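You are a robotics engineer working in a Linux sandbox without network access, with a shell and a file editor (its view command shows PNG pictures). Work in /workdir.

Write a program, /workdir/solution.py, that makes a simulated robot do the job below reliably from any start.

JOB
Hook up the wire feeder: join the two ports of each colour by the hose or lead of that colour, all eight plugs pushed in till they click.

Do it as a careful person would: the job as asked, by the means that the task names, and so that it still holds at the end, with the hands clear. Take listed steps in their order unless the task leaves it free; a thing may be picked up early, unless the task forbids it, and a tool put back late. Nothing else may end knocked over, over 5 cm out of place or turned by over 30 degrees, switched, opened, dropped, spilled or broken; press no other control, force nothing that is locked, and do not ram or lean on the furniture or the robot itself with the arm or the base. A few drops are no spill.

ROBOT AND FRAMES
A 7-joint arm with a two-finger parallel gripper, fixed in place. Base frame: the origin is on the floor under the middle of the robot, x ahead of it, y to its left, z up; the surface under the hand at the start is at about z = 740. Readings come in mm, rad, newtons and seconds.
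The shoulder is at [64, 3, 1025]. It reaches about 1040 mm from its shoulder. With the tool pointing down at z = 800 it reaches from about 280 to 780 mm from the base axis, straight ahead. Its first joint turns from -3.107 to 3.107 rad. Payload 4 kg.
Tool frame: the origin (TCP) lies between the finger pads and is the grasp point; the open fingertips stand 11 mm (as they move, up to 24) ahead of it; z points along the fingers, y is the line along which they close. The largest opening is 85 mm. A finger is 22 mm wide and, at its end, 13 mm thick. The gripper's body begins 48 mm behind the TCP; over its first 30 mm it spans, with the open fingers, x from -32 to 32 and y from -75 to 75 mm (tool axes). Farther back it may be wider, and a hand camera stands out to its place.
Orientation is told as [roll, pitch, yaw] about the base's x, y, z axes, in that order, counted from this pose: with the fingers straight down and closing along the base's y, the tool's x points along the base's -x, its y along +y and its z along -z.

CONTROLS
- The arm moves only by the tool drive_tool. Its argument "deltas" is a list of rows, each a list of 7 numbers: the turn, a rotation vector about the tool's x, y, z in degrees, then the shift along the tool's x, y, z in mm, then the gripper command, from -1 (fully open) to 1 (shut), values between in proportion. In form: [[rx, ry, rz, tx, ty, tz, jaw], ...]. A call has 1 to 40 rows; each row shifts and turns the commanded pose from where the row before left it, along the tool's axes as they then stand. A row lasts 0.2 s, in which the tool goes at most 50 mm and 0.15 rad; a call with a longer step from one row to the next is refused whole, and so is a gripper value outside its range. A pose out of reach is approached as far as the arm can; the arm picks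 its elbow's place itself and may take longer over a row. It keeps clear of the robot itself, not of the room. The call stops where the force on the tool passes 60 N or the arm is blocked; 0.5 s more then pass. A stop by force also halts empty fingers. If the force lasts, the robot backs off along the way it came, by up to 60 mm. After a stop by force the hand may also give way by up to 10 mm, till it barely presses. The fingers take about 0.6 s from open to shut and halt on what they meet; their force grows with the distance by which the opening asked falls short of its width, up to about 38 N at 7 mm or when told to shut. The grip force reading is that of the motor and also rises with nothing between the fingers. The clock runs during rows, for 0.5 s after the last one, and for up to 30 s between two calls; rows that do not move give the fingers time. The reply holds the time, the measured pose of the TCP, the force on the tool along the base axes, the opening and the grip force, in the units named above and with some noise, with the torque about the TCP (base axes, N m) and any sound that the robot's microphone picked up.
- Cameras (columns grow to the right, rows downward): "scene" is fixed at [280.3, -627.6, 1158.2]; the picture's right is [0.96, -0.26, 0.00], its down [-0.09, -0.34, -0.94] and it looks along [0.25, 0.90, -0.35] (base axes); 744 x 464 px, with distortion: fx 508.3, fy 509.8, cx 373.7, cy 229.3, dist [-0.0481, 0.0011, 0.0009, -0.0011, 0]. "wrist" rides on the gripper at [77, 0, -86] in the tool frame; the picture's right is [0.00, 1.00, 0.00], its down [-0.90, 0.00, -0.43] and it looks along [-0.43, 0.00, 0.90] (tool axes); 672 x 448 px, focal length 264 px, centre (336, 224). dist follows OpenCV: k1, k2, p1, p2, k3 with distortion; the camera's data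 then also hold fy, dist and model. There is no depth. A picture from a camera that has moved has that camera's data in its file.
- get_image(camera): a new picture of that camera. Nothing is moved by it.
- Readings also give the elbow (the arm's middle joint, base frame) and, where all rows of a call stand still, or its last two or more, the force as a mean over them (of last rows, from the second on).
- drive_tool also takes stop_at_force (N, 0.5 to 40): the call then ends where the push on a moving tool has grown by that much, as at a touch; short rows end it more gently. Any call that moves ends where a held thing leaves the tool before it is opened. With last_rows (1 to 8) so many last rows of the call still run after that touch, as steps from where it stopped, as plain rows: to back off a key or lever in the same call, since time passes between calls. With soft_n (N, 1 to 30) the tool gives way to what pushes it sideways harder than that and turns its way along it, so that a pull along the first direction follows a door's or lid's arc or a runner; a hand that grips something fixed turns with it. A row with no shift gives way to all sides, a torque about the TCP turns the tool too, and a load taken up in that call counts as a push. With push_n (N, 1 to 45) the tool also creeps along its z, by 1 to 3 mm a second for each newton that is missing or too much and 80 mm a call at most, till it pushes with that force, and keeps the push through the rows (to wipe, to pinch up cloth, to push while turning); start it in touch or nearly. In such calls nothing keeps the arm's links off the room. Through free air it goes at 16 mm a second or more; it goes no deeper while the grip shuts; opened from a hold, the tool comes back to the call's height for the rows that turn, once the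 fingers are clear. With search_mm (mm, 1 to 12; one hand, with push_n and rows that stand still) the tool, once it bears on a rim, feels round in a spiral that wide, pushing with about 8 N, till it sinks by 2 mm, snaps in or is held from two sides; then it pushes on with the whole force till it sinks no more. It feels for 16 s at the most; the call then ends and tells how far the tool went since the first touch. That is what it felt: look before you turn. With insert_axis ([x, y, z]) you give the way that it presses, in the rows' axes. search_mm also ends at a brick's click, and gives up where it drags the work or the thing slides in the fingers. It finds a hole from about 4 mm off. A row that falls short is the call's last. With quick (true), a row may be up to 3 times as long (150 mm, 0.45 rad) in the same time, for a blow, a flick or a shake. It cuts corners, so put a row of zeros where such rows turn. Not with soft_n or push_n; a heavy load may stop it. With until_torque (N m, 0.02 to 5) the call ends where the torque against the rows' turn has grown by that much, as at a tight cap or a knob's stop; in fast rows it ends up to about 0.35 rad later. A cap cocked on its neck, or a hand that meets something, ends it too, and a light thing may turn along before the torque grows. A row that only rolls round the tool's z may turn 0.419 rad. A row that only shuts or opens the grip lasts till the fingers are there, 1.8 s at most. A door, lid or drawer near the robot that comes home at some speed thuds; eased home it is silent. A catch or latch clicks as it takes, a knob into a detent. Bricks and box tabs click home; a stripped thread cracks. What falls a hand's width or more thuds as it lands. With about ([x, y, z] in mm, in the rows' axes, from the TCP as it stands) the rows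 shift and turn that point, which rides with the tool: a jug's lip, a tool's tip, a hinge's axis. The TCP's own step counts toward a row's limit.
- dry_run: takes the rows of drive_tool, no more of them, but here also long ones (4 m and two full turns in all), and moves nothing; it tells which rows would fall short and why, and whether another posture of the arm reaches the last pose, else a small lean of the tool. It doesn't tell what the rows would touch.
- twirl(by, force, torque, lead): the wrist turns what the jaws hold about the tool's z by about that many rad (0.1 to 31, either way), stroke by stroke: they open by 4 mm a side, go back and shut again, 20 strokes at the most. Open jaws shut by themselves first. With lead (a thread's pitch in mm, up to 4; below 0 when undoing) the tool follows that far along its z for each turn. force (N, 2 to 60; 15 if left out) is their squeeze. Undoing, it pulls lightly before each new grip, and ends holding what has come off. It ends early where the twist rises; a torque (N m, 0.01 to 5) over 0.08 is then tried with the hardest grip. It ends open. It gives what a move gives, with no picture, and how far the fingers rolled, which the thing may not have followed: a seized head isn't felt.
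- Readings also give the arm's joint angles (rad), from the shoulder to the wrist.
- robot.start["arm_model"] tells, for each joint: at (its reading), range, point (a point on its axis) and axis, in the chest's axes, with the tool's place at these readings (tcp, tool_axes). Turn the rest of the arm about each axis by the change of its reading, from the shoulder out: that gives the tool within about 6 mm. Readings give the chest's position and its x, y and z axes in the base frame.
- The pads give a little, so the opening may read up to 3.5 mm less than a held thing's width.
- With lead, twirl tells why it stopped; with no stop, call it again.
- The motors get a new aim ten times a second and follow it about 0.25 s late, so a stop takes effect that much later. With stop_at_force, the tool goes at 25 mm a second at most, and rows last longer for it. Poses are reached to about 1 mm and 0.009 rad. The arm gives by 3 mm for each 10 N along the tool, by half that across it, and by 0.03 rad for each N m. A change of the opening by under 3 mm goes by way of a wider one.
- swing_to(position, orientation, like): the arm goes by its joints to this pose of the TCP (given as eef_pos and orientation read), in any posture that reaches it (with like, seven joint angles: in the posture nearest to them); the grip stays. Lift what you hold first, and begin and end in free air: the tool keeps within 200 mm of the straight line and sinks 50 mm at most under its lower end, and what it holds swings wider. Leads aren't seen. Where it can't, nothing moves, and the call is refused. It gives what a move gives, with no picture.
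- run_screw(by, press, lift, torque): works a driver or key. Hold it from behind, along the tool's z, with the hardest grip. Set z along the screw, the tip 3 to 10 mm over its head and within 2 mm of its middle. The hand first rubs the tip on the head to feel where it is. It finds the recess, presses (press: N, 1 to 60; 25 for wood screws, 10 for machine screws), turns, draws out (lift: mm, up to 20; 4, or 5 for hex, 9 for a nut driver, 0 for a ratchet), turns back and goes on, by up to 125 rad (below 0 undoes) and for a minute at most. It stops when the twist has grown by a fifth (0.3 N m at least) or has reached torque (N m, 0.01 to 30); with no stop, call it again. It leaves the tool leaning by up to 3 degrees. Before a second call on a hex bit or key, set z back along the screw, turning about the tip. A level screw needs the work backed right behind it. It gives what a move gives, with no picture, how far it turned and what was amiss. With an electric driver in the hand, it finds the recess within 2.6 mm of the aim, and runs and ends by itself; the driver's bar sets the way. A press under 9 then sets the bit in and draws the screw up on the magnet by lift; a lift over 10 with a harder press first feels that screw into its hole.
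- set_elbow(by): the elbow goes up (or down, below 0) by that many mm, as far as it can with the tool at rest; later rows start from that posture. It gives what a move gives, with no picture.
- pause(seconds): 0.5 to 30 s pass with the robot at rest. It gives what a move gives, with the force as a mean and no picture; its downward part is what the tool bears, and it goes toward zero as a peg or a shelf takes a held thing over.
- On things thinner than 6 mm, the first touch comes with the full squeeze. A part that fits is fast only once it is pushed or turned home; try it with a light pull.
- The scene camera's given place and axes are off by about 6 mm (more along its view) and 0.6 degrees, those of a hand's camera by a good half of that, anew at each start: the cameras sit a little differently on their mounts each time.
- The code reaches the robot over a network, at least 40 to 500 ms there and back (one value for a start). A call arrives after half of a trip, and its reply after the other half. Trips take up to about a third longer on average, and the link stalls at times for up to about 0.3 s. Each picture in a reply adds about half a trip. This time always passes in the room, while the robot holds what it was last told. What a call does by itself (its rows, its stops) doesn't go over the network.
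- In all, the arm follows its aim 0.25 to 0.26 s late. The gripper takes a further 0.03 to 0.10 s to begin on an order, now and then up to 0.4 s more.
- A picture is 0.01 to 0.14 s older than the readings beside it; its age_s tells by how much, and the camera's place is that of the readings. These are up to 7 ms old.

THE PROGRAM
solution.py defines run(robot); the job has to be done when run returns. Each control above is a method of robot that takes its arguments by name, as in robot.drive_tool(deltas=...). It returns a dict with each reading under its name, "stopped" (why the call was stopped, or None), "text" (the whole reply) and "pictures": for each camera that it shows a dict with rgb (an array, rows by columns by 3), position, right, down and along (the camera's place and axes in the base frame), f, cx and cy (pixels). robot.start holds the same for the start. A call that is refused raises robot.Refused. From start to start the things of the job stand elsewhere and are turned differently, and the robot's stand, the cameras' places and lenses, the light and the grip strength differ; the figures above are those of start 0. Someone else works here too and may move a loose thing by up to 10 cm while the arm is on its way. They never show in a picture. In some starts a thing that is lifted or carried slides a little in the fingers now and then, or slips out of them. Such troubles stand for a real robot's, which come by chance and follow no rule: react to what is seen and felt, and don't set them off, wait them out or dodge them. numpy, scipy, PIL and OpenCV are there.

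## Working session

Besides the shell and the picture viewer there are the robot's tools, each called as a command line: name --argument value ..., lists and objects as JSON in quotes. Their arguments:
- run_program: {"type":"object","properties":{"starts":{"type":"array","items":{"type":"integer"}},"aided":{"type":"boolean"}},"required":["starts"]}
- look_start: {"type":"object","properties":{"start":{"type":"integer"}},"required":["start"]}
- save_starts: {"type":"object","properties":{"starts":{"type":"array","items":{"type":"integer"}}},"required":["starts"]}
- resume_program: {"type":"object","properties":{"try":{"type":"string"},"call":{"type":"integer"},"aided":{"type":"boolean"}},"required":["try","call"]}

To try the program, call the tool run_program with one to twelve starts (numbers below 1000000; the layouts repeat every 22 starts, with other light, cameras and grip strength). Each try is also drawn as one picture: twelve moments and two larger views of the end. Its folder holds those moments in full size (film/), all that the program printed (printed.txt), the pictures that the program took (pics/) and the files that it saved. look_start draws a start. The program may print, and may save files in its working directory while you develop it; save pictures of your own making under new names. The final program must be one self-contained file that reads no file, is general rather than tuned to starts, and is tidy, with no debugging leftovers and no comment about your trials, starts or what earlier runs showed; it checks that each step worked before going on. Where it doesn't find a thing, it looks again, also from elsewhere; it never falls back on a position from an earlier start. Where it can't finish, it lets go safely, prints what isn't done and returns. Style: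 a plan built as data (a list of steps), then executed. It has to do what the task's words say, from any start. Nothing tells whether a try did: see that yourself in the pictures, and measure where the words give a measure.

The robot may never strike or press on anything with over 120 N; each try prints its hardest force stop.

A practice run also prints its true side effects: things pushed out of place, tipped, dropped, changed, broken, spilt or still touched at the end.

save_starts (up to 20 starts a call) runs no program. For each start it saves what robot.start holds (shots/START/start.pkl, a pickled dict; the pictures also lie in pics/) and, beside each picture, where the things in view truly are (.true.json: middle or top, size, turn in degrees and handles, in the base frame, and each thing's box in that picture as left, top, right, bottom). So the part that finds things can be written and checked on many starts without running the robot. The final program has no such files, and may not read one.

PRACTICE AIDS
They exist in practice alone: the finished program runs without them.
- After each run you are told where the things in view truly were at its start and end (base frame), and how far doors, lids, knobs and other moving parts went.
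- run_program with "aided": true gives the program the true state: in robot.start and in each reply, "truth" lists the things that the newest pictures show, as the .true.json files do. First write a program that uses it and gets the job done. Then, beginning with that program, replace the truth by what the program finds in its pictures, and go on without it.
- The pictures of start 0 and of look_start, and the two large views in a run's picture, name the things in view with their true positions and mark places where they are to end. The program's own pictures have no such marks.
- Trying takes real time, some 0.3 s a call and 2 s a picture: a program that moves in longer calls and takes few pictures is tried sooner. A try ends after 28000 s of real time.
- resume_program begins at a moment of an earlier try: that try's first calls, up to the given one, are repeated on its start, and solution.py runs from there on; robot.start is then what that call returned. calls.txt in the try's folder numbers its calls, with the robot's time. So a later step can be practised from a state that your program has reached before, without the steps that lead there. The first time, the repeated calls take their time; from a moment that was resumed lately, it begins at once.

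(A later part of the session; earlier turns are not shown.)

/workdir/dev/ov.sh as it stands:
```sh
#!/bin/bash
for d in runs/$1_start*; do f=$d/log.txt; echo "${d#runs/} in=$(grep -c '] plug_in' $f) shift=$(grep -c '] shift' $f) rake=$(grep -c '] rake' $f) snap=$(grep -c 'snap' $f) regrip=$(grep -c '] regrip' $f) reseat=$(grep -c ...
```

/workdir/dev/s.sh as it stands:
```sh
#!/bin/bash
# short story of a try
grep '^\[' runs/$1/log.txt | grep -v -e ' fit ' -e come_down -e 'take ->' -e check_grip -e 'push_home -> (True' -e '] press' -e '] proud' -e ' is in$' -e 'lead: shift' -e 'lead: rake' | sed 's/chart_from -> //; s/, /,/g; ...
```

run_program --starts '[165,166,169,170,173,175,181,187,176,177,178,179]'

```text
start 165: the program ran to its end; ended at 685 s after 350 calls; force stops 0; side effects: none; picture: runs/028_start165/film.png
truly, at the start (base frame, mm): red water hose middle [641.0, 456.0, 744.0]; red hose plug middle [688.0, 611.0, 749.0], turned -15.0 degrees; red hose plug middle [603.0, 298.0, 749.0], turned 165.0 degrees; blue water hose middle [432.0, 347.0, 744.0]; blue hose plug middle [499.0, 529.0, 749.0], turned -15.0 degrees; blue hose plug middle [396.0, 158.0, 749.0], turned 165.0 degrees; green gas hose middle [602.0, 2.0, 744.0]; green hose plug middle [581.0, 163.0, 749.0], turned 9.0 degrees; green hose plug middle [632.0, -158.0, 749.0], turned -171.0 degrees; yellow control lead middle [467.0, 78.0, 744.0]; yellow plug middle [465.0, 271.0, 749.0], turned 6.0 degrees; yellow plug middle [502.0, -112.0, 749.0], turned -175.0 degrees
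truly, at the end (base frame, mm): red water hose middle [547.0, 324.0, 772.0]; red hose plug middle [638.0, 365.0, 780.0], turned -90.0 degrees; red hose plug middle [638.0, 287.0, 780.0], turned -90.0 degrees; blue water hose middle [541.0, 327.0, 767.0]; blue hose plug middle [638.0, 425.0, 780.0], turned -89.0 degrees; blue hose plug middle [637.0, 229.0, 780.0], turned -91.0 degrees; green gas hose middle [547.0, 79.0, 767.0]; green hose plug middle [637.0, 113.0, 780.0], turned -91.0 degrees; green hose plug middle [637.0, 40.0, 780.0], turned -90.0 degrees; yellow control lead middle [542.0, 65.0, 769.0]; yellow plug middle [637.0, 171.0, 780.0], turned -90.0 degrees; yellow plug middle [637.0, -40.0, 780.0], turned -90.0 degrees
[350] All eight plugs are in.

start 166: the program ran to its end; ended at 745 s after 375 calls; force stops 0; side effects: none; picture: runs/028_start166/film.png
truly, at the start (base frame, mm): red water hose middle [584.0, 327.0, 744.0]; red hose plug middle [564.0, 488.0, 749.0], turned 9.0 degrees; red hose plug middle [614.0, 167.0, 749.0], turned -171.0 degrees; blue water hose middle [637.0, 523.0, 744.0]; blue hose plug middle [684.0, 711.0, 749.0], turned -9.0 degrees; blue hose plug middle [622.0, 331.0, 749.0], turned 171.0 degrees; green gas hose middle [453.0, 92.0, 744.0]; green hose plug middle [488.0, 251.0, 749.0], turned -11.0 degrees; green hose plug middle [426.0, -68.0, 749.0], turned 169.0 degrees; yellow control lead middle [538.0, -92.0, 744.0]; yellow plug middle [539.0, 101.0, 749.0], turned 5.0 degrees; yellow plug middle [570.0, -283.0, 749.0], turned -175.0 degrees
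truly, at the end (base frame, mm): red water hose middle [548.0, 317.0, 771.0]; red hose plug middle [637.0, 364.0, 780.0], turned -89.0 degrees; red hose plug middle [638.0, 287.0, 780.0], turned -90.0 degrees; blue water hose middle [542.0, 327.0, 763.0]; blue hose plug middle [638.0, 425.0, 780.0], turned 90.0 degrees; blue hose plug middle [637.0, 229.0, 780.0], turned 89.0 degrees; green gas hose middle [547.0, 79.0, 768.0]; green hose plug middle [638.0, 113.0, 780.0], turned -90.0 degrees; green hose plug middle [637.0, 40.0, 780.0], turned -90.0 degrees; yellow control lead middle [543.0, 65.0, 771.0]; yellow plug middle [638.0, 171.0, 780.0], turned -90.0 degrees; yellow plug middle [637.0, -40.0, 780.0], turned -90.0 degrees
[375] All eight plugs are in.

start 169: the program ran to its end; ended at 888 s after 423 calls; force stops 0; side effects: none; picture: runs/028_start169/film.png
truly, at the start (base frame, mm): red water hose middle [602.0, 356.0, 744.0]; red hose plug middle [596.0, 519.0, 749.0], turned 4.0 degrees; red hose plug middle [618.0, 194.0, 749.0], turned -176.0 degrees; blue water hose middle [457.0, 349.0, 744.0]; blue hose plug middle [476.0, 541.0, 749.0], turned -1.0 degrees; blue hose plug middle [470.0, 156.0, 749.0], turned 179.0 degrees; green gas hose middle [597.0, -48.0, 744.0]; green hose plug middle [619.0, 113.0, 749.0], turned -6.0 degrees; green hose plug middle [583.0, -210.0, 749.0], turned 174.0 degrees; yellow control lead middle [514.0, 24.0, 744.0]; yellow plug middle [549.0, 214.0, 749.0], turned -5.0 degrees; yellow plug middle [512.0, -169.0, 749.0], turned 174.0 degrees
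truly, at the end (base frame, mm): red water hose middle [547.0, 325.0, 770.0]; red hose plug middle [637.0, 365.0, 780.0], turned -90.0 degrees; red hose plug middle [637.0, 287.0, 780.0], turned -90.0 degrees; blue water hose middle [541.0, 327.0, 767.0]; blue hose plug middle [637.0, 425.0, 780.0], turned -90.0 degrees; blue hose plug middle [637.0, 229.0, 780.0], turned -91.0 degrees; green gas hose middle [548.0, 81.0, 764.0]; green hose plug middle [637.0, 114.0, 780.0], turned -92.0 degrees; green hose plug middle [637.0, 40.0, 780.0], turned -90.0 degrees; yellow control lead middle [543.0, 65.0, 767.0]; yellow plug middle [637.0, 171.0, 780.0], turned -89.0 degrees; yellow plug middle [637.0, -40.0, 780.0], turned -90.0 degrees
[423] All eight plugs are in.

start 170: the program ran to its end; ended at 688 s after 312 calls; force stops 0; side effects: none; picture: runs/028_start170/film.png
truly, at the start (base frame, mm): red water hose middle [347.0, 406.0, 744.0]; red hose plug middle [227.0, 516.0, 749.0], turned 49.0 degrees; red hose plug middle [473.0, 303.0, 749.0], turned -131.0 degrees; blue water hose middle [251.0, 271.0, 744.0]; blue hose plug middle [100.0, 391.0, 749.0], turned 57.0 degrees; blue hose plug middle [421.0, 179.0, 749.0], turned -124.0 degrees; green gas hose middle [643.0, 120.0, 744.0]; green hose plug middle [522.0, 230.0, 749.0], turned 49.0 degrees; green hose plug middle [768.0, 18.0, 749.0], turned -131.0 degrees; yellow control lead middle [446.0, 40.0, 744.0]; yellow plug middle [334.0, 197.0, 749.0], turned 40.0 degrees; yellow plug middle [583.0, -97.0, 749.0], turned -140.0 degrees
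truly, at the end (base frame, mm): red water hose middle [368.0, 334.0, 771.0]; red hose plug middle [405.0, 426.0, 780.0], turned -45.0 degrees; red hose plug middle [460.0, 371.0, 780.0], turned -45.0 degrees; blue water hose middle [363.0, 331.0, 767.0]; blue hose plug middle [362.0, 468.0, 780.0], turned -45.0 degrees; blue hose plug middle [500.0, 330.0, 780.0], turned -46.0 degrees; green gas hose middle [543.0, 159.0, 768.0]; green hose plug middle [583.0, 248.0, 780.0], turned -45.0 degrees; green hose plug middle [635.0, 196.0, 780.0], turned -45.0 degrees; yellow control lead middle [549.0, 147.0, 771.0]; yellow plug middle [542.0, 289.0, 780.0], turned -44.0 degrees; yellow plug middle [691.0, 140.0, 780.0], turned -45.0 degrees
[312] All eight plugs are in.

start 173: the program ran to its end; ended at 839 s after 343 calls; force stops 0; side effects: none; picture: runs/028_start173/film.png
truly, at the start (base frame, mm): red water hose middle [334.0, 397.0, 744.0]; red hose plug middle [219.0, 512.0, 749.0], turned 46.0 degrees; red hose plug middle [455.0, 289.0, 749.0], turned -134.0 degrees; blue water hose middle [395.0, 101.0, 744.0]; blue hose plug middle [289.0, 263.0, 749.0], turned 42.0 degrees; blue hose plug middle [512.0, -55.0, 749.0], turned -150.0 degrees; green gas hose middle [451.0, 125.0, 744.0]; green hose plug middle [357.0, 257.0, 749.0], turned 35.0 degrees; green hose plug middle [561.0, 6.0, 749.0], turned -138.0 degrees; yellow control lead middle [633.0, 74.0, 744.0]; yellow plug middle [504.0, 219.0, 749.0], turned 46.0 degrees; yellow plug middle [783.0, -47.0, 749.0], turned -134.0 degrees
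truly, at the end (base frame, mm): red water hose middle [369.0, 333.0, 771.0]; red hose plug middle [405.0, 426.0, 780.0], turned -45.0 degrees; red hose plug middle [460.0, 370.0, 780.0], turned -44.0 degrees; blue water hose middle [363.0, 331.0, 767.0]; blue hose plug middle [362.0, 468.0, 780.0], turned -45.0 degrees; blue hose plug middle [500.0, 330.0, 780.0], turned -46.0 degrees; green gas hose middle [542.0, 160.0, 771.0]; green hose plug middle [583.0, 248.0, 780.0], turned -46.0 degrees; green hose plug middle [635.0, 196.0, 780.0], turned -45.0 degrees; yellow control lead middle [549.0, 148.0, 767.0]; yellow plug middle [542.0, 289.0, 780.0], turned -45.0 degrees; yellow plug middle [691.0, 140.0, 780.0], turned -46.0 degrees
[343] All eight plugs are in.

start 175: the program ran to its end; ended at 1068 s after 474 calls; force stops 0; side effects: none; picture: runs/028_start175/film.png
truly, at the start (base frame, mm): red water hose middle [358.0, 461.0, 744.0]; red hose plug middle [278.0, 602.0, 749.0], turned 31.0 degrees; red hose plug middle [446.0, 324.0, 749.0], turned -149.0 degrees; blue water hose middle [273.0, 317.0, 744.0]; blue hose plug middle [146.0, 462.0, 749.0], turned 46.0 degrees; blue hose plug middle [423.0, 195.0, 749.0], turned -134.0 degrees; green gas hose middle [633.0, 147.0, 744.0]; green hose plug middle [506.0, 249.0, 749.0], turned 53.0 degrees; green hose plug middle [765.0, 52.0, 749.0], turned -127.0 degrees; yellow control lead middle [566.0, 2.0, 744.0]; yellow plug middle [411.0, 118.0, 749.0], turned 58.0 degrees; yellow plug middle [737.0, -86.0, 749.0], turned -122.0 degrees
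truly, at the end (base frame, mm): red water hose middle [366.0, 339.0, 769.0]; red hose plug middle [405.0, 426.0, 780.0], turned -45.0 degrees; red hose plug middle [460.0, 371.0, 780.0], turned -45.0 degrees; blue water hose middle [363.0, 329.0, 766.0]; blue hose plug middle [363.0, 468.0, 780.0], turned -43.0 degrees; blue hose plug middle [500.0, 330.0, 780.0], turned -46.0 degrees; green gas hose middle [542.0, 160.0, 768.0]; green hose plug middle [583.0, 248.0, 780.0], turned -46.0 degrees; green hose plug middle [635.0, 196.0, 780.0], turned -45.0 degrees; yellow control lead middle [550.0, 146.0, 771.0]; yellow plug middle [542.0, 288.0, 780.0], turned -44.0 degrees; yellow plug middle [691.0, 140.0, 780.0], turned -45.0 degrees
[474] All eight plugs are in.

start 181: the program ran to its end; ended at 580 s after 296 calls; force stops 0; side effects: none; picture: runs/028_start181/film.png
truly, at the start (base frame, mm): red water hose middle [579.0, 393.0, 744.0]; red hose plug middle [597.0, 554.0, 749.0], turned -5.0 degrees; red hose plug middle [571.0, 230.0, 749.0], turned 175.0 degrees; blue water hose middle [424.0, 337.0, 744.0]; blue hose plug middle [478.0, 522.0, 749.0], turned -11.0 degrees; blue hose plug middle [402.0, 145.0, 749.0], turned 169.0 degrees; green gas hose middle [600.0, -13.0, 744.0]; green hose plug middle [583.0, 148.0, 749.0], turned 8.0 degrees; green hose plug middle [625.0, -174.0, 749.0], turned -172.0 degrees; yellow control lead middle [449.0, 35.0, 744.0]; yellow plug middle [514.0, 217.0, 749.0], turned -15.0 degrees; yellow plug middle [416.0, -156.0, 749.0], turned 165.0 degrees
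truly, at the end (base frame, mm): red water hose middle [547.0, 324.0, 771.0]; red hose plug middle [638.0, 365.0, 780.0], turned -90.0 degrees; red hose plug middle [637.0, 286.0, 780.0], turned -89.0 degrees; blue water hose middle [541.0, 327.0, 768.0]; blue hose plug middle [638.0, 425.0, 780.0], turned -90.0 degrees; blue hose plug middle [637.0, 229.0, 780.0], turned -91.0 degrees; green gas hose middle [547.0, 79.0, 768.0]; green hose plug middle [637.0, 113.0, 780.0], turned -90.0 degrees; green hose plug middle [637.0, 40.0, 780.0], turned -90.0 degrees; yellow control lead middle [542.0, 65.0, 770.0]; yellow plug middle [637.0, 170.0, 780.0], turned -89.0 degrees; yellow plug middle [637.0, -40.0, 780.0], turned -91.0 degrees
[296] All eight plugs are in.

start 187: the program ran to its end; ended at 837 s after 392 calls; force stops 0; side effects: none; picture: runs/028_start187/film.png
truly, at the start (base frame, mm): red water hose middle [641.0, 456.0, 744.0]; red hose plug middle [688.0, 611.0, 749.0], turned -15.0 degrees; red hose plug middle [603.0, 298.0, 749.0], turned 165.0 degrees; blue water hose middle [432.0, 347.0, 744.0]; blue hose plug middle [499.0, 529.0, 749.0], turned -15.0 degrees; blue hose plug middle [396.0, 158.0, 749.0], turned 165.0 degrees; green gas hose middle [602.0, 2.0, 744.0]; green hose plug middle [581.0, 163.0, 749.0], turned 9.0 degrees; green hose plug middle [632.0, -158.0, 749.0], turned -171.0 degrees; yellow control lead middle [467.0, 78.0, 744.0]; yellow plug middle [465.0, 271.0, 749.0], turned 6.0 degrees; yellow plug middle [502.0, -112.0, 749.0], turned -175.0 degrees
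truly, at the end (base frame, mm): red water hose middle [547.0, 325.0, 772.0]; red hose plug middle [638.0, 365.0, 780.0], turned -90.0 degrees; red hose plug middle [638.0, 287.0, 780.0], turned -90.0 degrees; blue water hose middle [540.0, 328.0, 768.0]; blue hose plug middle [638.0, 425.0, 780.0], turned -90.0 degrees; blue hose plug middle [637.0, 229.0, 780.0], turned -92.0 degrees; green gas hose middle [546.0, 79.0, 771.0]; green hose plug middle [637.0, 113.0, 780.0], turned -91.0 degrees; green hose plug middle [637.0, 40.0, 780.0], turned -90.0 degrees; yellow control lead middle [543.0, 65.0, 766.0]; yellow plug middle [638.0, 171.0, 780.0], turned -90.0 degrees; yellow plug middle [637.0, -40.0, 780.0], turned -91.0 degrees
[392] All eight plugs are in.

start 176: the program ran to its end; ended at 624 s after 323 calls; force stops 0; side effects: none; picture: runs/028_start176/film.png
truly, at the start (base frame, mm): red water hose middle [627.0, 300.0, 744.0]; red hose plug middle [643.0, 461.0, 749.0], turned -1.0 degrees; red hose plug middle [585.0, 143.0, 749.0], turned 160.0 degrees; blue water hose middle [542.0, 497.0, 744.0]; blue hose plug middle [587.0, 685.0, 749.0], turned -8.0 degrees; blue hose plug middle [533.0, 304.0, 749.0], turned 177.0 degrees; green gas hose middle [515.0, 43.0, 744.0]; green hose plug middle [483.0, 203.0, 749.0], turned 13.0 degrees; green hose plug middle [556.0, -114.0, 749.0], turned -167.0 degrees; yellow control lead middle [442.0, 25.0, 744.0]; yellow plug middle [413.0, 216.0, 749.0], turned 13.0 degrees; yellow plug middle [503.0, -158.0, 749.0], turned -167.0 degrees
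truly, at the end (base frame, mm): red water hose middle [547.0, 326.0, 769.0]; red hose plug middle [638.0, 365.0, 780.0], turned -90.0 degrees; red hose plug middle [638.0, 287.0, 780.0], turned -90.0 degrees; blue water hose middle [541.0, 326.0, 764.0]; blue hose plug middle [638.0, 425.0, 780.0], turned -90.0 degrees; blue hose plug middle [638.0, 229.0, 780.0], turned -90.0 degrees; green gas hose middle [547.0, 78.0, 767.0]; green hose plug middle [638.0, 113.0, 780.0], turned -90.0 degrees; green hose plug middle [637.0, 39.0, 780.0], turned -89.0 degrees; yellow control lead middle [542.0, 65.0, 770.0]; yellow plug middle [637.0, 170.0, 780.0], turned -89.0 degrees; yellow plug middle [637.0, -40.0, 780.0], turned -90.0 degrees
[323] All eight plugs are in.

start 177: the program ran to its end; ended at 596 s after 286 calls; force stops 0; side effects: none; picture: runs/028_start177/film.png
truly, at the start (base frame, mm): red water hose middle [508.0, 311.0, 744.0]; red hose plug middle [546.0, 469.0, 749.0], turned -12.0 degrees; red hose plug middle [481.0, 151.0, 749.0], turned 168.0 degrees; blue water hose middle [389.0, 362.0, 744.0]; blue hose plug middle [398.0, 555.0, 749.0], turned 2.0 degrees; blue hose plug middle [413.0, 171.0, 749.0], turned -178.0 degrees; green gas hose middle [593.0, -37.0, 746.0]; green hose plug middle [551.0, 121.0, 749.0], turned 19.0 degrees; green hose plug middle [640.0, -193.0, 749.0], turned -167.0 degrees; yellow control lead middle [590.0, -94.0, 744.0]; yellow plug middle [625.0, 94.0, 749.0], turned -5.0 degrees; yellow plug middle [592.0, -286.0, 749.0], turned 176.0 degrees
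truly, at the end (base frame, mm): red water hose middle [547.0, 325.0, 771.0]; red hose plug middle [637.0, 365.0, 780.0], turned -90.0 degrees; red hose plug middle [637.0, 287.0, 780.0], turned -89.0 degrees; blue water hose middle [541.0, 327.0, 765.0]; blue hose plug middle [637.0, 425.0, 780.0], turned -90.0 degrees; blue hose plug middle [637.0, 229.0, 780.0], turned -91.0 degrees; green gas hose middle [546.0, 78.0, 773.0]; green hose plug middle [637.0, 113.0, 780.0], turned -90.0 degrees; green hose plug middle [637.0, 40.0, 780.0], turned -89.0 degrees; yellow control lead middle [543.0, 65.0, 767.0]; yellow plug middle [637.0, 171.0, 780.0], turned -89.0 degrees; yellow plug middle [637.0, -40.0, 780.0], turned -91.0 degrees
[286] All eight plugs are in.

start 178: the program ran to its end; ended at 769 s after 333 calls; force stops 0; side effects: none; picture: runs/028_start178/film.png
truly, at the start (base frame, mm): red water hose middle [593.0, 437.0, 744.0]; red hose plug middle [576.0, 598.0, 749.0], turned 8.0 degrees; red hose plug middle [620.0, 276.0, 749.0], turned -172.0 degrees; blue water hose middle [502.0, 466.0, 744.0]; blue hose plug middle [489.0, 659.0, 749.0], turned 9.0 degrees; blue hose plug middle [547.0, 278.0, 749.0], turned -171.0 degrees; green gas hose middle [628.0, -33.0, 744.0]; green hose plug middle [625.0, 129.0, 749.0], turned 2.0 degrees; green hose plug middle [639.0, -196.0, 749.0], turned -178.0 degrees; yellow control lead middle [430.0, -36.0, 744.0]; yellow plug middle [461.0, 155.0, 749.0], turned -5.0 degrees; yellow plug middle [430.0, -229.0, 749.0], turned 175.0 degrees
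truly, at the end (base frame, mm): red water hose middle [547.0, 327.0, 770.0]; red hose plug middle [638.0, 365.0, 780.0], turned -90.0 degrees; red hose plug middle [637.0, 287.0, 779.0], turned -90.0 degrees; blue water hose middle [541.0, 327.0, 764.0]; blue hose plug middle [638.0, 425.0, 780.0], turned -90.0 degrees; blue hose plug middle [637.0, 229.0, 780.0], turned -90.0 degrees; green gas hose middle [547.0, 78.0, 768.0]; green hose plug middle [638.0, 113.0, 780.0], turned -90.0 degrees; green hose plug middle [637.0, 39.0, 780.0], turned -89.0 degrees; yellow control lead middle [542.0, 65.0, 770.0]; yellow plug middle [637.0, 170.0, 780.0], turned -89.0 degrees; yellow plug middle [637.0, -40.0, 780.0], turned -90.0 degrees
[333] All eight plugs are in.

start 179: the program ran to its end; ended at 858 s after 442 calls; force stops 0; side effects: none; picture: runs/028_start179/film.png
truly, at the start (base frame, mm): red water hose middle [599.0, 323.0, 744.0]; red hose plug middle [590.0, 485.0, 749.0], turned 5.0 degrees; red hose plug middle [618.0, 161.0, 749.0], turned -175.0 degrees; blue water hose middle [479.0, 398.0, 744.0]; blue hose plug middle [538.0, 582.0, 749.0], turned -13.0 degrees; blue hose plug middle [451.0, 207.0, 749.0], turned 167.0 degrees; green gas hose middle [601.0, -30.0, 744.0]; green hose plug middle [571.0, 130.0, 749.0], turned 12.0 degrees; green hose plug middle [639.0, -188.0, 749.0], turned -168.0 degrees; yellow control lead middle [486.0, -82.0, 744.0]; yellow plug middle [509.0, 110.0, 749.0], turned -2.0 degrees; yellow plug middle [495.0, -275.0, 749.0], turned 178.0 degrees
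truly, at the end (base frame, mm): red water hose middle [547.0, 332.0, 768.0]; red hose plug middle [637.0, 365.0, 780.0], turned -91.0 degrees; red hose plug middle [638.0, 287.0, 780.0], turned -90.0 degrees; blue water hose middle [542.0, 322.0, 767.0]; blue hose plug middle [638.0, 425.0, 780.0], turned -90.0 degrees; blue hose plug middle [637.0, 229.0, 780.0], turned -91.0 degrees; green gas hose middle [547.0, 79.0, 767.0]; green hose plug middle [637.0, 113.0, 780.0], turned -91.0 degrees; green hose plug middle [637.0, 40.0, 780.0], turned -90.0 degrees; yellow control lead middle [543.0, 65.0, 770.0]; yellow plug middle [638.0, 171.0, 780.0], turned -90.0 degrees; yellow plug middle [637.0, -40.0, 780.0], turned -90.0 degrees
[442] All eight plugs are in.
```

```bash
cd /workdir && dev/ov.sh 028 12
```

```text
028_start165 in=8 shift=4 rake=0 snap=8 regrip=1 reseat=0 thud=0 proud=-0.4 -0.3 0.6 -0.3 0.1 -0.1 0.2 0.1 
028_start166 in=8 shift=5 rake=1 snap=8 regrip=2 reseat=0 thud=0 proud=0.7 0.6 0.3 0.1 1.0 0.5 0.9 0.1 
      [220 439s] >> RESCUE blue plug_in 0 (256, 298, 747.5)
028_start169 in=8 shift=7 rake=0 snap=8 regrip=1 reseat=1 thud=0 proud=-0.4 -0.1 0.9 -0.3 0.5 0.4 0.3 -0.1 
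      [129 275s] >> connect: the hand or the lead has snagged
      [152 315s] >> connect: the hand or the lead has snagged
      [174 357s] >> connect: the hand or the lead has snagged
      [413 873s] >> inspect: a plug stood proud of its port
028_start170 in=8 shift=2 rake=0 snap=8 regrip=0 reseat=0 thud=0 proud=-0.2 -0.2 -0.4 -1.1 0.5 0.2 0.4 0.4 
028_start173 in=8 shift=4 rake=0 snap=8 regrip=1 reseat=0 thud=0 proud=-0.3 -0.2 -0.7 -0.8 0.1 0.1 0.3 0.1 
028_start175 in=8 shift=10 rake=0 snap=8 regrip=1 reseat=1 thud=0 proud=0.0 0.2 -0.2 -0.1 -0.1 -0.3 1.7 0.1 
      [69 165s] >> connect: the hand or the lead has snagged
      [91 209s] >> connect: the hand or the lead has snagged
      [173 383s] >> connect: the hand or the lead has snagged
028_start176 in=8 shift=3 rake=0 snap=8 regrip=0 reseat=0 thud=0 proud=-0.8 -0.3 -0.3 -1.2 0.5 0.1 0.3 0.2 
028_start177 in=8 shift=1 rake=0 snap=8 regrip=2 reseat=0 thud=0 proud=-0.0 -0.1 0.3 -0.2 0.3 0.2 0.2 -0.3 
028_start178 in=9 shift=3 rake=0 snap=8 regrip=0 reseat=1 thud=0 proud=0.9 0.2 0.5 0.5 1.0 1.5 0.5 0.6 
      [185 429s] >> connect: something is under the fingers beside the blue plug
028_start179 in=12 shift=5 rake=0 snap=8 regrip=1 reseat=0 thud=0 proud=0.1 0.6 0.5 -0.1 0.3 0.2 0.8 -0.2 
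      [125 246s] >> connect: something is under the fingers beside the red plug
      [144 276s] >> connect: something is under the fingers beside the red plug
      [163 317s] >> connect: the hand or the lead has snagged
      [182 347s] >> connect: something is under the fingers beside the red plug
      [198 374s] >> connect: something is under the fingers beside the red plug
      [217 410s] >> connect: the hand or the lead has snagged
028_start181 in=8 shift=2 rake=0 snap=8 regrip=1 reseat=0 thud=0 proud=-0.4 -0.2 0.1 -0.3 0.6 0.5 -0.2 -0.3 
028_start187 in=8 shift=6 rake=0 snap=8 regrip=1 reseat=0 thud=0 proud=0.3 0.2 0.5 -1.0 0.2 -0.2 -0.0 -0.1 
```

```bash
cd /workdir && dev/s.sh 028_start169 90; echo; dev/s.sh 028_start179 50
```

```text
[28 61s] r[(1,34,-84),(315,56,90)] g[(-403,69,-96),(-92,33,78)] b[(-38,181,-90),(337,176,90)] y[(-361,140,-96),(8,105,84)]
[28 61s] plug_in ('red',(315,56,748),'->',(166,0,779))
[32 70s] measure -> ((314,56,748),0,'tilt',12.0,'w',26.0,'roll',0.0,'perch',False)
[36 77s] hold -> (array([-0.7, 0. ,17.8]),np.float64(-11))
[44 113s] regrip (166,22,779)
[45 115s] hold -> (array([-2.3, 0. ,17.4]),np.float64(-12))
[58 136s] r[(-48,68,-48)] g[(-415,71,-96),(-103,61,96)] b[(-37,182,-90),(337,177,90)] y[(-322,135,-90),(52,120,90)]
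[58 136s] plug_in ('red',(-48,68,748),'->',(88,0,779))
[62 142s] measure -> ((-47,69,749),-4,'tilt',12.0,'w',28.0,'roll',0.0,'perch',False)
[69 153s] hold -> (array([ 0.1, 0. ,17. ]),np.float64(-15))
[89 196s] g[(-416,71,-96),(-102,61,90)] b[(-38,181,-90),(338,176,90)] y[(51,120,90),(-324,135,-96)]
[89 196s] plug_in ('green',(-102,61,748),'->',(-86,0,779))
[93 204s] measure -> ((-102,62,748),0,'tilt',12.0,'w',58.0,'roll',0.0,'perch',False)
[99 214s] hold -> (array([-0.8, 0. ,17.7]),np.float64(-12))
[119 254s] g[(-312,120,-84)] b[(-38,181,-90),(337,177,90)] y[(53,120,90),(-322,144,-96)]
[119 254s] shift ('green',(-101,96,765),34,22.0,'->',(-107,124,765),28)
[129 275s] >> connect: the hand or the lead has snagged
[141 293s] g[(-307,127,-78)] b[(337,176,90),(-38,181,-90)] y[(-321,145,-96),(51,120,90)]
[141 293s] shift ('green',(-98,98,765),35,22.0,'->',(-108,126,765),29)
[152 315s] >> connect: the hand or the lead has snagged
[164 332s] g[(-305,129,-84)] b[(-38,182,-90),(337,176,90)] y[(51,120,90),(-321,147,-96)]
[164 332s] shift ('green',(-122,123,765),39,20.0,'->',(-152,124,765),76)
[174 357s] >> connect: the hand or the lead has snagged
[186 374s] g[(-309,132,-84)] b[(336,176,90),(-38,182,-90)] y[(-321,151,-96),(52,120,90)]
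[186 374s] shift ('green',(-160,132,764),88,20.0,'->',(-187,122,764),104)
[208 416s] g[(-326,126,-96)] b[(-38,181,-90),(337,176,90)] y[(53,119,90),(-322,149,-96)]
[208 416s] shift ('green',(-273,117,765),93,20.0,'->',(-237,205,765),85)
[228 460s] g[(-277,233,-126)] b[(-37,181,-90),(337,176,90)] y[(-320,150,-96),(53,119,90)]
[228 460s] plug_in ('green',(-277,233,748),'->',(-159,0,779))
[232 469s] measure -> ((-280,234,748),0,'tilt',12.0,'w',28.0,'roll',0.0,'perch',False)
[237 477s] hold -> (array([-0.1, 0. ,17.8]),np.float64(-12))
[256 522s] b[(337,177,90),(-38,182,-90)] y[(52,120,90),(-322,149,-96)]
[256 522s] plug_in ('yellow',(52,120,748),'->',(-28,0,779))
[260 530s] measure -> ((53,120,748),0,'tilt',12.0,'w',28.0,'roll',0.0,'perch',False)
[264 537s] hold -> (array([-0.6, 0. ,17.6]),np.float64(-12))
[281 577s] b[(337,176,90),(-36,182,-90)] y[]
[281 577s] shift ('yellow',(-58,271,764),21,22.0,'->',(-189,165,764),90)
[301 626s] b[(-37,182,-90),(337,176,90)] y[(-302,182,-102)]
[301 626s] plug_in ('yellow',(-302,182,748),'->',(-239,0,779))
[305 634s] measure -> ((-303,182,748),0,'tilt',12.0,'w',28.0,'roll',0.0,'perch',False)
[310 643s] hold -> (array([ 0.2, 0. ,17.7]),np.float64(-12))
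[328 682s] b[(337,176,90),(-38,182,-90)]
[328 682s] plug_in ('blue',(-38,182,748),'->',(30,0,779))
[332 690s] measure -> ((-37,181,748),0,'tilt',12.0,'w',28.0,'roll',0.0,'perch',False)
[339 701s] hold -> (array([ 0.1, 0. ,17.8]),np.float64(-12))
[358 746s] b[]
[358 746s] shift ('blue',(65,268,765),166,22.0,'->',(189,165,765),90)
[380 799s] b[(303,166,96)]
[380 799s] plug_in ('blue',(303,166,748),'->',(226,0,779))
[384 807s] measure -> ((303,165,748),0,'tilt',12.0,'w',28.0,'roll',0.0,'perch',False)
[389 815s] hold -> (array([ 0.1, 0. ,17.5]),np.float64(-12))
[406 853s] reseat ('red',np.float64(5))
[409 864s] hold -> (array([-0.3, 0. ,18.4]),np.float64(-11))
[413 873s] >> inspect: a plug stood proud of its port
[423 888s] >> All eight plugs are in.

[28 59s] r[(-31,34,-84),(280,62,90)] g[(-381,15,-78),(-75,80,102)] b[(15,199,-102),(379,115,78)] y[(-95,144,90),(-468,157,-90)]
[28 59s] plug_in ('green',(-75,80,748),'->',(-86,0,779))
[32 67s] measure -> ((-75,79,748),0,'tilt',12.0,'w',28.0,'roll',0.0,'perch',False)
[39 77s] hold -> (array([-0.1, 0. ,17.6]),np.float64(-11))
[56 114s] r[(-32,34,-84),(280,62,90)] g[(-299,181,-96)] b[(15,199,-102),(379,115,78)] y[(-460,162,-84),(-93,144,78)]
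[56 114s] plug_in ('green',(-299,181,748),'->',(-159,0,779))
[60 121s] measure -> ((-299,182,748),0,'tilt',12.0,'w',28.0,'roll',0.0,'perch',True)
[67 131s] hold -> (array([ 0.9, 0. ,22.9]),np.float64(-12))
[69 135s] regrip (-300,158,748)
[70 137s] hold -> (array([-0.6, 0. ,17.9]),np.float64(-11))
[90 180s] r[(-33,34,-84),(280,62,90)] b[(379,115,78),(14,199,-102)] y[(-462,162,-84),(-94,143,78)]
[90 180s] plug_in ('red',(280,62,748),'->',(166,0,779))
[94 188s] measure -> ((280,62,748),0,'tilt',12.0,'w',58.0,'roll',0.0,'perch',False)
[99 196s] hold -> (array([ 0.7, 0. ,17.6]),np.float64(-12))
[118 235s] r[(-53,139,-78)] b[(379,115,78),(15,199,-102)] y[(-462,163,-90),(-82,159,-168)]
[118 235s] plug_in ('red',(-53,139,748),'->',(88,0,779))
[122 242s] measure -> ((-54,140,748),0,'tilt',12.0,'w',28.0,'roll',0.0,'perch',False)
[125 246s] >> connect: something is under the fingers beside the red plug
[135 262s] r[(-53,141,-84)] b[(379,115,78),(14,199,-102)] y[(-460,164,-90),(-84,161,-156)]
[135 262s] plug_in ('red',(-53,141,748),'->',(88,0,779))
[139 269s] measure -> ((-54,140,748),0,'tilt',12.0,'w',28.0,'roll',0.0,'perch',False)
[144 276s] >> connect: something is under the fingers beside the red plug
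[154 291s] r[(-53,141,-84)] b[(379,115,78),(15,199,-102)] y[(-460,164,-90),(-86,158,102)]
[154 291s] shift ('red',(-10,147,765),-80,22.0,'->',(0,204,765),-110)
[163 317s] >> connect: the hand or the lead has snagged
[175 335s] r[(-54,140,-84)] b[(15,200,-102),(379,115,78)] y[(-460,163,-90)]
[175 335s] plug_in ('red',(-54,140,748),'->',(88,0,779))
[179 342s] measure -> ((-54,140,748),0,'tilt',12.0,'w',28.0,'roll',0.0,'perch',False)
[182 347s] >> connect: something is under the fingers beside the red plug
[192 362s] r[(-54,141,-84)] b[(380,116,78),(15,200,-102)] y[(-460,164,-90),(-85,161,-162)]
[192 362s] plug_in ('red',(-54,141,748),'->',(88,0,779))
[196 370s] measure -> ((-54,140,748),0,'tilt',12.0,'w',28.0,'roll',0.0,'perch',False)
[198 374s] >> connect: something is under the fingers beside the red plug
[208 389s] r[(-54,141,-84)] b[(379,115,78),(15,200,-102)] y[(-460,164,-90),(-86,158,102)]
[208 389s] shift ('red',(104,142,765),67,22.0,'->',(110,167,765),48)
[217 410s] >> connect: the hand or the lead has snagged
[229 428s] r[(-54,143,-84)] b[(14,200,-102),(379,115,78)] y[(-460,164,-90)]
[229 428s] plug_in ('yellow',(-460,164,748),'->',(-239,0,779))
[233 435s] measure -> ((-459,163,748),0,'tilt',12.0,'w',28.0,'roll',0.0,'perch',False)
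[238 443s] hold -> (array([ 0. , 0. ,17.8]),np.float64(-11))
[259 489s] r[(-54,145,-84)] b[(379,116,78),(14,201,-102)] y[(28,181,96)]
[259 489s] shift ('yellow',(-44,183,765),86,20.0,'->',(-16,116,765),75)
[278 527s] r[(-51,168,-96)] b[(379,115,78),(14,201,-102)] y[(41,118,84)]
[278 527s] plug_in ('yellow',(41,118,748),'->',(-28,0,779))
[282 534s] measure -> ((41,117,748),0,'tilt',12.0,'w',28.0,'roll',0.0,'perch',False)
[289 544s] hold -> (array([-0.9, 0. ,18.1]),np.float64(-12))
[308 584s] r[(-51,167,-90)] b[(379,115,78),(15,201,-102)]
[308 584s] plug_in ('blue',(15,201,748),'->',(30,0,779))
[312 592s] measure -> ((15,202,748),0,'tilt',12.0,'w',28.0,'roll',0.0,'perch',False)
[316 599s] hold -> (array([ 1.4, 0. ,17.4]),np.float64(-12))
```

```bash
cd /workdir && dev/s.sh 028_start175 70; cat dev/charts.py; cat dev/pics.py
```

```text
[28 66s] r[(73,55,-102),(380,-21,72)] g[(-346,25,-78),(-39,67,96)] b[(370,172,90),(-5,165,-90)] y[(-426,143,-78),(-62,226,102)]
[28 66s] plug_in ('red',(380,-21,749),'->',(166,0,780))
[32 76s] measure -> ((374,-19,749),0,'tilt',12.0,'w',58.0,'roll',-8.0,'perch',False)
[39 88s] hold -> (array([-0.1, 0. ,20.6]),np.float64(-11))
[58 138s] r[(-41,72,-54)] g[(-350,24,-84),(-46,94,108)] b[(370,173,90),(-4,166,-90)] y[(-426,143,-78),(-62,226,102)]
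[58 138s] shift ('red',(106,134,766),-102,22.0,'->',(87,143,766),-100)
[69 165s] >> connect: the hand or the lead has snagged
[81 186s] r[(-41,74,-54)] g[(-349,21,-78),(-48,94,108)] b[(370,171,90),(-5,165,-90)] y[(-426,143,-78),(-63,226,102)]
[81 186s] shift ('red',(135,123,766),32,22.0,'->',(106,137,766),64)
[91 209s] >> connect: the hand or the lead has snagged
[103 231s] r[(-49,72,-60)] g[(-350,23,-84),(-47,94,108)] b[(370,171,90),(-5,164,-90)] y[(-62,226,102),(-427,143,-78)]
[103 231s] shift ('red',(64,131,766),97,22.0,'->',(43,125,766),90)
[123 273s] r[(-75,79,-66)] g[(-358,18,-72),(-58,101,108)] b[(-5,166,-90),(370,172,90)] y[(-427,143,-78),(-63,226,102)]
[123 273s] shift ('red',(68,114,766),89,22.0,'->',(75,145,766),82)
[143 316s] r[(-59,89,-66)] g[(-357,21,-78),(-57,108,108)] b[(370,172,90),(-4,165,-90)] y[(-63,226,102),(-427,143,-78)]
[143 316s] shift ('red',(10,116,766),-69,22.0,'->',(30,165,766),-90)
[162 358s] r[(-43,157,-84)] g[(-360,22,-72),(-83,164,126)] b[(371,169,90),(-8,189,-96)] y[(-425,143,-78),(-62,226,102)]
[162 358s] shift ('red',(153,89,766),16,22.0,'->',(140,112,766),39)
[173 383s] >> connect: the hand or the lead has snagged
[185 402s] r[(-39,162,-84)] g[(-361,22,-72),(-83,164,126)] b[(370,169,90),(-8,192,-102)] y[(-426,143,-78),(-61,226,102)]
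[185 402s] shift ('red',(126,151,766),55,22.0,'->',(91,142,766),73)
[204 442s] r[(-59,148,-90)] g[(-84,167,126),(-362,22,-66)] b[(370,169,90),(-8,189,-96)] y[(-427,143,-78),(-62,226,102)]
[204 442s] shift ('red',(-28,148,766),92,22.0,'->',(-31,104,766),120)
[224 487s] r[(-62,102,-78)] g[(-362,23,-66),(-84,167,126)] b[(370,169,90),(-8,189,-96)] y[(-426,143,-78),(-62,226,102)]
[224 487s] plug_in ('red',(-62,102,749),'->',(88,0,780))
[228 495s] measure -> ((-63,102,749),0,'tilt',12.0,'w',28.0,'roll',0.0,'perch',False)
[235 507s] hold -> (array([ 0.7, 0. ,17.2]),np.float64(-11))
[253 552s] g[(-83,167,126),(-363,23,-66)] b[(369,169,90),(-7,188,-96)] y[(-426,143,-78),(-63,226,102)]
[253 552s] plug_in ('green',(-83,167,749),'->',(-86,0,780))
[257 562s] measure -> ((-85,167,749),0,'tilt',12.0,'w',28.0,'roll',0.0,'perch',False)
[262 571s] hold -> (array([-0.7, 0. ,17.3]),np.float64(-12))
[279 613s] g[(-305,175,-90)] b[(369,169,90),(-7,189,-96)] y[(-63,227,102),(-425,142,-72)]
[279 613s] plug_in ('green',(-305,175,749),'->',(-159,0,780))
[283 621s] measure -> ((-307,175,749),0,'tilt',12.0,'w',28.0,'roll',0.0,'perch',True)
[289 631s] hold -> (array([ 1.5, 0. ,22.4]),np.float64(-12))
[291 636s] regrip (-297,153,748)
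[292 639s] hold -> (array([-1. , 0. ,17.7]),np.float64(-12))
[309 682s] b[(370,169,90),(-7,188,-96)] y[(-427,147,-78),(-60,226,102)]
[309 682s] plug_in ('blue',(-7,188,749),'->',(30,0,780))
[313 691s] measure -> ((-8,190,749),0,'tilt',12.0,'w',28.0,'roll',0.0,'perch',False)
[320 703s] hold -> (array([ 0.9, 0. ,17.2]),np.float64(-12))
[338 746s] b[] y[(-428,147,-78),(-61,226,102)]
[338 746s] shift ('blue',(68,268,766),164,22.0,'->',(190,165,766),90)
[360 802s] b[(306,177,96)] y[(-427,147,-78),(-60,226,108)]
[360 802s] plug_in ('blue',(306,177,749),'->',(226,0,780))
[364 812s] measure -> ((306,177,749),0,'tilt',12.0,'w',28.0,'roll',0.0,'perch',False)
[369 821s] hold -> (array([-0.2, 0. ,17.3]),np.float64(-12))
[389 868s] y[(-428,147,-78),(-60,226,102)]
[389 868s] plug_in ('yellow',(-60,226,749),'->',(-28,0,780))
[393 876s] measure -> ((-60,227,749),0,'tilt',12.0,'w',28.0,'roll',0.0,'perch',False)
[398 886s] hold -> (array([-2.4, 0. ,17.8]),np.float64(-11))
[417 934s] y[]
[417 934s] shift ('yellow',(-66,270,766),32,22.0,'->',(-201,145,766),90)
[440 989s] y[(-306,153,-90)]
[440 989s] plug_in ('yellow',(-306,153,749),'->',(-239,0,780))
[444 998s] measure -> ((-307,153,749),0,'tilt',12.0,'w',28.0,'roll',0.0,'perch',False)
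[449 1008s] hold -> (array([-0.4, 0. ,17.5]),np.float64(-12))
[466 1047s] reseat ('red',np.float64(1))
[469 1056s] hold -> (array([-0.4, 0. ,20.5]),np.float64(-12))
[474 1068s] >> All eight plugs are in.
# usage: charts.py run_dir i j k ... : draws the surveys
exec(open('dev/t3.py').read().split("if __name__")[0])
d=sys.argv[1]; L=load(d); P=Panel(L['yaw'],[Port(c,a) for c,a in L['ports']])
ims=[]; print([(i,L['pics'][n-1]['n']) for i,(n,*t) in enumerate(L['charts'])])
for i in map(int,sys.argv[2:]):
    n,tk,k=L['charts'][i]
    for p,t in zip(P.ports,tk): p.taken=t
    C=Chart(P,[View(p['pic'],L['mount'],p['reading']['opening']) for p in L['pics'][n-k:n]])
    im=np.ascontiguousarray(draw(C)[20:,100:-20]); cv2.putText(im,f"{i} call {L['pics'][n-1]['n']}",(5,15),0,.5,(255,255,255)); ims.append(im)
while len(ims)%2: ims.append(0*ims[0])
if ims: Image.fromarray(np.vstack([np.hstack(ims[i:i+2]) for i in range(0,len(ims),2)])).save('v/m.png')
# usage: pics.py run_dir i j k ... -> v/m.png
import sys,pickle,cv2,numpy as np
from PIL import Image
L=pickle.load(open(sys.argv[1]+'/log.pkl','rb'))
ims=[]
for i in map(int,sys.argv[2:]):
    im=np.ascontiguousarray(cv2.imdecode(L['pics'][i]['pic']['jpg'],1)); cv2.putText(im,f"{i} call {L['pics'][i]['n']}",(5,15),0,.5,(255,0,255)); ims.append(im)
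while len(ims)%2: ims.append(0*ims[0])
Image.fromarray(np.vstack([np.hstack(ims[i:i+2]) for i in range(0,len(ims),2)])).save('v/m.png')
```

```bash
cd /workdir && f=runs/028_start169/log.txt; grep -n 'heard' $f | cut -c1-260; echo; awk '$1>=36 && $1<=50 || /^\[(3[6-9]|4[0-9]) /' $f | grep -v picture | cut -c1-230 | head -40; echo; grep -A30 '^\[406 ' $f | grep -v picture | cut -c1-230 | head -70
```

```text
112:   78 180.8 drive 16 stop_at_force=24 p[627.3, 287.1, 796.2] o[-0.2, -14.1, 0.2] F[-1.9, -0.5, 0.4] w18.0 q6=-0.899 q7=-1.126 heard: snap | stopped in row 14: the force on the tool changed by as much as was asked; the commanded pose now lies on the row's l
159:   108 238.4 drive 15 stop_at_force=24 p[626.0, 113.0, 797.0] o[-0.2, -12.1, 0.0] F[-3.1, -1.6, -0.8] w17.9 q6=-0.773 q7=-0.902 heard: snap | stopped in row 13: the force on the tool changed by as much as was asked; the commanded pose now lies on the row's
331:   245 506.4 drive 15 stop_at_force=24 p[628.3, 39.9, 797.0] o[0.2, -11.3, 0.1] F[0.2, -0.1, -2.1] w18.1 q6=-0.754 q7=-0.735 heard: snap | stopped in row 13: the force on the tool changed by as much as was asked; the commanded pose now lies on the row's li
367:   270 560.1 drive 15 stop_at_force=24 p[627.5, 171.2, 797.1] o[-0.4, -11.6, 0.0] F[0.0, -0.8, 0.4] w18.3 q6=-0.803 q7=-0.93 heard: snap | stopped in row 15: the force on the tool changed by as much as was asked; the commanded pose now lies on the row's li
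428:   317 667.4 drive 15 stop_at_force=24 p[628.6, -39.7, 797.1] o[-0.3, -11.4, -0.1] F[-1.6, -1.1, 0.2] w17.5 q6=-0.738 q7=-0.574 heard: snap | stopped in row 14: the force on the tool changed by as much as was asked; the commanded pose now lies on the row's
475:   347 730.0 drive 16 stop_at_force=24 p[627.4, 229.0, 797.0] o[0.0, -12.1, 0.3] F[-1.2, -0.7, -1.1] w18.1 q6=-0.848 q7=-1.005 heard: snap | stopped in row 14: the force on the tool changed by as much as was asked; the commanded pose now lies on the row's 
543:   395 839.4 drive 16 stop_at_force=24 p[627.8, 425.3, 797.1] o[-0.5, -12.3, 0.1] F[-1.5, -0.9, -0.8] w17.6 q6=-1.133 q7=-1.052 heard: snap | stopped in row 14: the force on the tool changed by as much as was asked; the commanded pose now lies on the row's
594:   410 867.4 drive 16 stop_at_force=24 p[626.5, 365.3, 798.2] o[-0.4, -11.1, 0.1] F[-0.6, -1.0, -0.3] w17.7 q6=-1.051 q7=-1.045 heard: snap | stopped in row 15: the force on the tool changed by as much as was asked; the commanded pose now lies on the row's

   36 77.2 drive 1  p[592.3, 508.4, 766.0] o[-0.1, -11.8, 93.6] F[-0.4, 0.5, 1.1] w17.5 q6=-1.316 q7=0.62 
[36 77s] hold -> (array([-0.7,  0. , 17.8]), np.float64(-11.8))
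   37 85.9 drive 40 stop_at_force=8.0 p[566.6, 381.0, 821.1] o[0.3, -11.8, 68.8] F[-0.4, 0.7, -0.7] w17.5 q6=-1.133 q7=-0.031 
   38 93.2 drive 33 stop_at_force=8.0 p[593.3, 364.5, 796.3] o[0.2, -11.7, -0.1] F[1.1, 0.7, 0.2] w17.5 q6=-1.079 q7=-1.255 
[39 93s] fit 1 (166, 55, 778.9) 2.7 0.33 err None
[39 93s] fit 1 (166, 66, 777.6) -17.0 0.67 err None
[39 93s] fit 1 (166, 55, 778.9) 2.4 0.33 err None
[39 93s] fit 1 (166, 55, 778.7) 5.0 0.33 err None
[39 93s] fit 1 (166, 55, 778.5) 5.9 0.3 err None
[39 93s] fit 1 (166, 55, 778.8) 4.4 0.33 err None
[39 93s] fit 1 (166, 51, 782.2) 14.4 0.19 err None
[39 93s] check_grip -> (array([10.2,  0. , 17. ]), np.float64(-28.7))
   40 96.7 drive 7 stop_at_force=8.0 p[609.3, 365.7, 798.2] o[0.1, -28.5, 0.0] F[0.7, 0.1, 0.2] w17.5 q6=-0.869 q7=-1.672 
   41 97.8 drive 2  p[609.5, 365.5, 799.3] o[0.1, -28.5, 0.0] F[-0.7, -0.3, -0.1] w17.5 q6=-0.871 q7=-1.67 
   42 100.8 drive 16 stop_at_force=6 p[622.7, 365.7, 799.3] o[0.1, -28.5, 0.0] F[-0.7, -0.4, 0.2] w17.5 q6=-0.873 q7=-1.625 stopped in row 11: the force on the tool changed by as much as was asked; the commanded pose now lies on t
   43 111.8 drive 3 push_n=20 search_mm=4 p[632.7, 365.0, 792.9] o[0.2, -22.7, -0.1] F[-0.5, -0.2, 0.6] w17.5 q6=-0.934 q7=-1.424 the tool went since the first touch: [9.7, -1.0, -6.2] | stopped in row 3: it sank and bears again, 
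   44 112.9 drive 2  p[632.6, 365.0, 792.8] o[0.2, -22.9, -0.1] F[1.9, 1.1, 0.9] w17.5 q6=-0.93 q7=-1.429 
[44 113s] regrip (166, 22, 779.7)
   45 115.4 drive 6  p[624.0, 365.0, 796.2] o[0.0, -12.0, 0.2] F[0.7, -1.2, 0.3] w17.5 q6=-1.115 q7=-1.166 
[45 115s] hold -> (array([-2.3,  0. , 17.4]), np.float64(-12.0))
   46 118.5 drive 13 stop_at_force=24 p[627.4, 365.1, 796.8] o[-0.3, -11.4, 0.2] F[-0.7, -0.7, 2.1] w17.5 q6=-1.14 q7=-1.141 stopped in row 11: the force on the tool changed by as much as was asked; the commanded pose now lies on 
[46 118s] press -> (False, np.float64(-1.8))
   47 121.0 drive 12 stop_at_force=9 p[627.0, 365.0, 796.7] o[-0.1, -12.1, 0.1] F[0.6, -0.8, 1.1] w17.5 q6=-1.121 q7=-1.159 stopped in row 9: the force on the tool changed by as much as was asked; the commanded pose now lies on th
[47 121s] push_home -> (True, (166, 19, 780.2))
   48 122.1 drive 1  p[626.9, 365.0, 796.5] o[-0.1, -12.1, 0.1] F[0.1, -0.3, 0.8] w28.0 q6=-1.121 q7=-1.159 
   49 124.9 drive 10 stop_at_force=8.0 p[626.4, 365.2, 839.5] o[-0.1, -12.0, 0.1] F[0.0, 0.8, -1.1] w28.0 q6=-1.194 q7=-1.119 
   50 126.7 drive 5  p[553.9, 365.6, 874.0] o[-0.1, -12.1, 0.1] F[0.0, -0.3, -0.2] w28.0 q6=-1.164 q7=-1.278 

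[406 853s] fit 1 (-239, 21, 779.2) -1.9 0.95 err None
[406 853s] fit 1 (-239, 21, 779.2) -1.9 0.95 err None
[406 853s] fit 1 (-239, 21, 779.2) -1.9 0.95 err None
[406 853s] proud yellow -0.2
[406 853s] fit 1 (-159, 21, 779.3) -1.9 0.95 err None
[406 853s] fit 1 (-159, 21, 779.3) -1.9 0.95 err None
[406 853s] fit 1 (-159, 21, 779.3) -1.8 0.95 err None
[406 853s] proud green 0.0
[406 853s] fit 1 (-85, 22, 779.1) -2.1 0.95 err None
[406 853s] fit 1 (-85, 22, 779.0) -2.1 0.95 err None
[406 853s] fit 1 (-85, 22, 779.1) -2.0 0.98 err None
[406 853s] proud green 0.9
[406 853s] fit 1 (-28, 21, 778.6) -1.9 0.93 err None
[406 853s] fit 1 (-28, 21, 778.6) -1.8 0.93 err None
[406 853s] fit 1 (-28, 21, 778.6) -1.9 0.93 err None
[406 853s] proud yellow -0.5
[406 853s] fit 1 (30, 21, 779.7) -1.9 0.95 err None
[406 853s] fit 1 (30, 21, 779.7) -1.9 0.95 err None
[406 853s] fit 1 (30, 21, 779.7) -1.7 0.95 err None
[406 853s] proud blue 0.4
[406 853s] fit 1 (88, 21, 779.4) -1.4 0.98 err None
[406 853s] fit 1 (88, 21, 779.4) -1.4 0.98 err None
[406 853s] fit 1 (88, 21, 779.4) -1.7 0.95 err None
[406 853s] proud red 0.2
[406 853s] fit 1 (167, 27, 779.4) -0.7 1.0 err None
[406 853s] fit 1 (167, 27, 779.4) -0.7 1.0 err None
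[406 853s] fit 1 (167, 27, 779.4) -0.7 1.0 err None
[406 853s] proud red 5.8
[406 853s] fit 1 (226, 21, 779.6) -1.4 1.0 err None
[406 853s] fit 1 (226, 21, 779.6) -1.4 1.0 err None
[406 853s] fit 1 (226, 21, 779.6) -1.3 1.0 err None
[406 853s] proud blue 0.2
[406 853s] reseat ('red', np.float64(5.8))
   407 859.4 drive 11  p[620.3, 363.7, 851.0] o[-0.2, -12.3, 0.0] F[0.2, -0.1, 1.0] w27.5 q6=-1.105 q7=-1.04 
   408 862.6 drive 12 stop_at_force=8.0 p[621.4, 365.2, 797.2] o[0.0, -11.8, -0.1] F[0.8, 1.2, -0.9] w27.5 q6=-1.014 q7=-1.075 
   409 863.7 drive 1  p[621.4, 365.3, 797.6] o[0.1, -11.8, -0.1] F[0.1, -0.2, 0.4] w17.7 q6=-1.014 q7=-1.077 
[409 864s] hold -> (array([-0.3,  0. , 18.4]), np.float64(-11.8))
   410 867.4 drive 16 stop_at_force=24 p[626.5, 365.3, 798.2] o[-0.4, -11.1, 0.1] F[-0.6, -1.0, -0.3] w17.7 q6=-1.051 q7=-1.045 heard: snap | stopped in row 15: the force on the tool changed by as much as was asked; the commanded 
[410 867s] press -> (True, np.float64(0.9))
   411 868.5 drive 1  p[626.9, 365.1, 798.1] o[0.1, -11.8, 0.0] F[-0.7, -0.1, -0.6] w27.5 q6=-1.025 q7=-1.061 
   412 871.3 drive 10 stop_at_force=8.0 p[626.1, 366.1, 839.9] o[0.0, -11.8, 0.0] F[0.6, 0.0, 0.0] w27.5 q6=-1.103 q7=-1.028 
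   413 873.0 drive 5  p[551.8, 365.3, 875.5] o[0.1, -11.9, 0.0] F[0.0, 0.3, 0.1] w27.5 q6=-1.059 q7=-1.173 
[413 873s] >> inspect: a plug stood proud of its port
   414 874.4 drive 3  p[586.7, 394.8, 880.3] o[-0.2, -16.9, 0.1] F[-0.1, -0.7, 1.0] w84.9 q6=-1.07 q7=-1.189 
   416 876.6 drive 5  p[588.4, 259.4, 880.0] o[0.1, -17.1, 0.1] F[0.4, 0.5, -0.2] w84.9 q6=-0.869 q7=-1.117 
   418 878.7 drive 5  p[585.2, 140.7, 879.7] o[0.0, -17.1, 0.1] F[-0.1, -0.5, 0.4] w84.9 q6=-0.737 q7=-0.958 
   420 881.0 drive 5  p[585.2, 3.7, 878.5] o[0.0, -17.1, 0.0] F[0.2, 0.3, -0.1] w84.9 q6=-0.661 q7=-0.665 
[421 881s] fit 1 (-239, 21, 779.1) -1.6 0.95 err None
[421 881s] fit 1 (-239, 21, 779.1) -1.6 0.95 err None
[421 881s] fit 1 (-239, 21, 779.2) -0.8 0.79 err None
[421 881s] proud yellow -0.4
[421 881s] fit 1 (-159, 21, 779.4) -1.6 1.0 err None
[421 881s] fit 1 (-159, 21, 779.4) -1.6 1.0 err None
[421 881s] fit 1 (-159, 21, 779.4) -1.5 1.0 err None
[421 881s] proud green -0.1
[421 881s] fit 1 (-85, 22, 779.4) -1.9 0.95 err None
[421 881s] fit 1 (-85, 22, 779.3) -1.9 0.95 err None
[421 881s] fit 1 (-85, 22, 779.3) -1.8 0.95 err None
[421 881s] proud green 0.9
```

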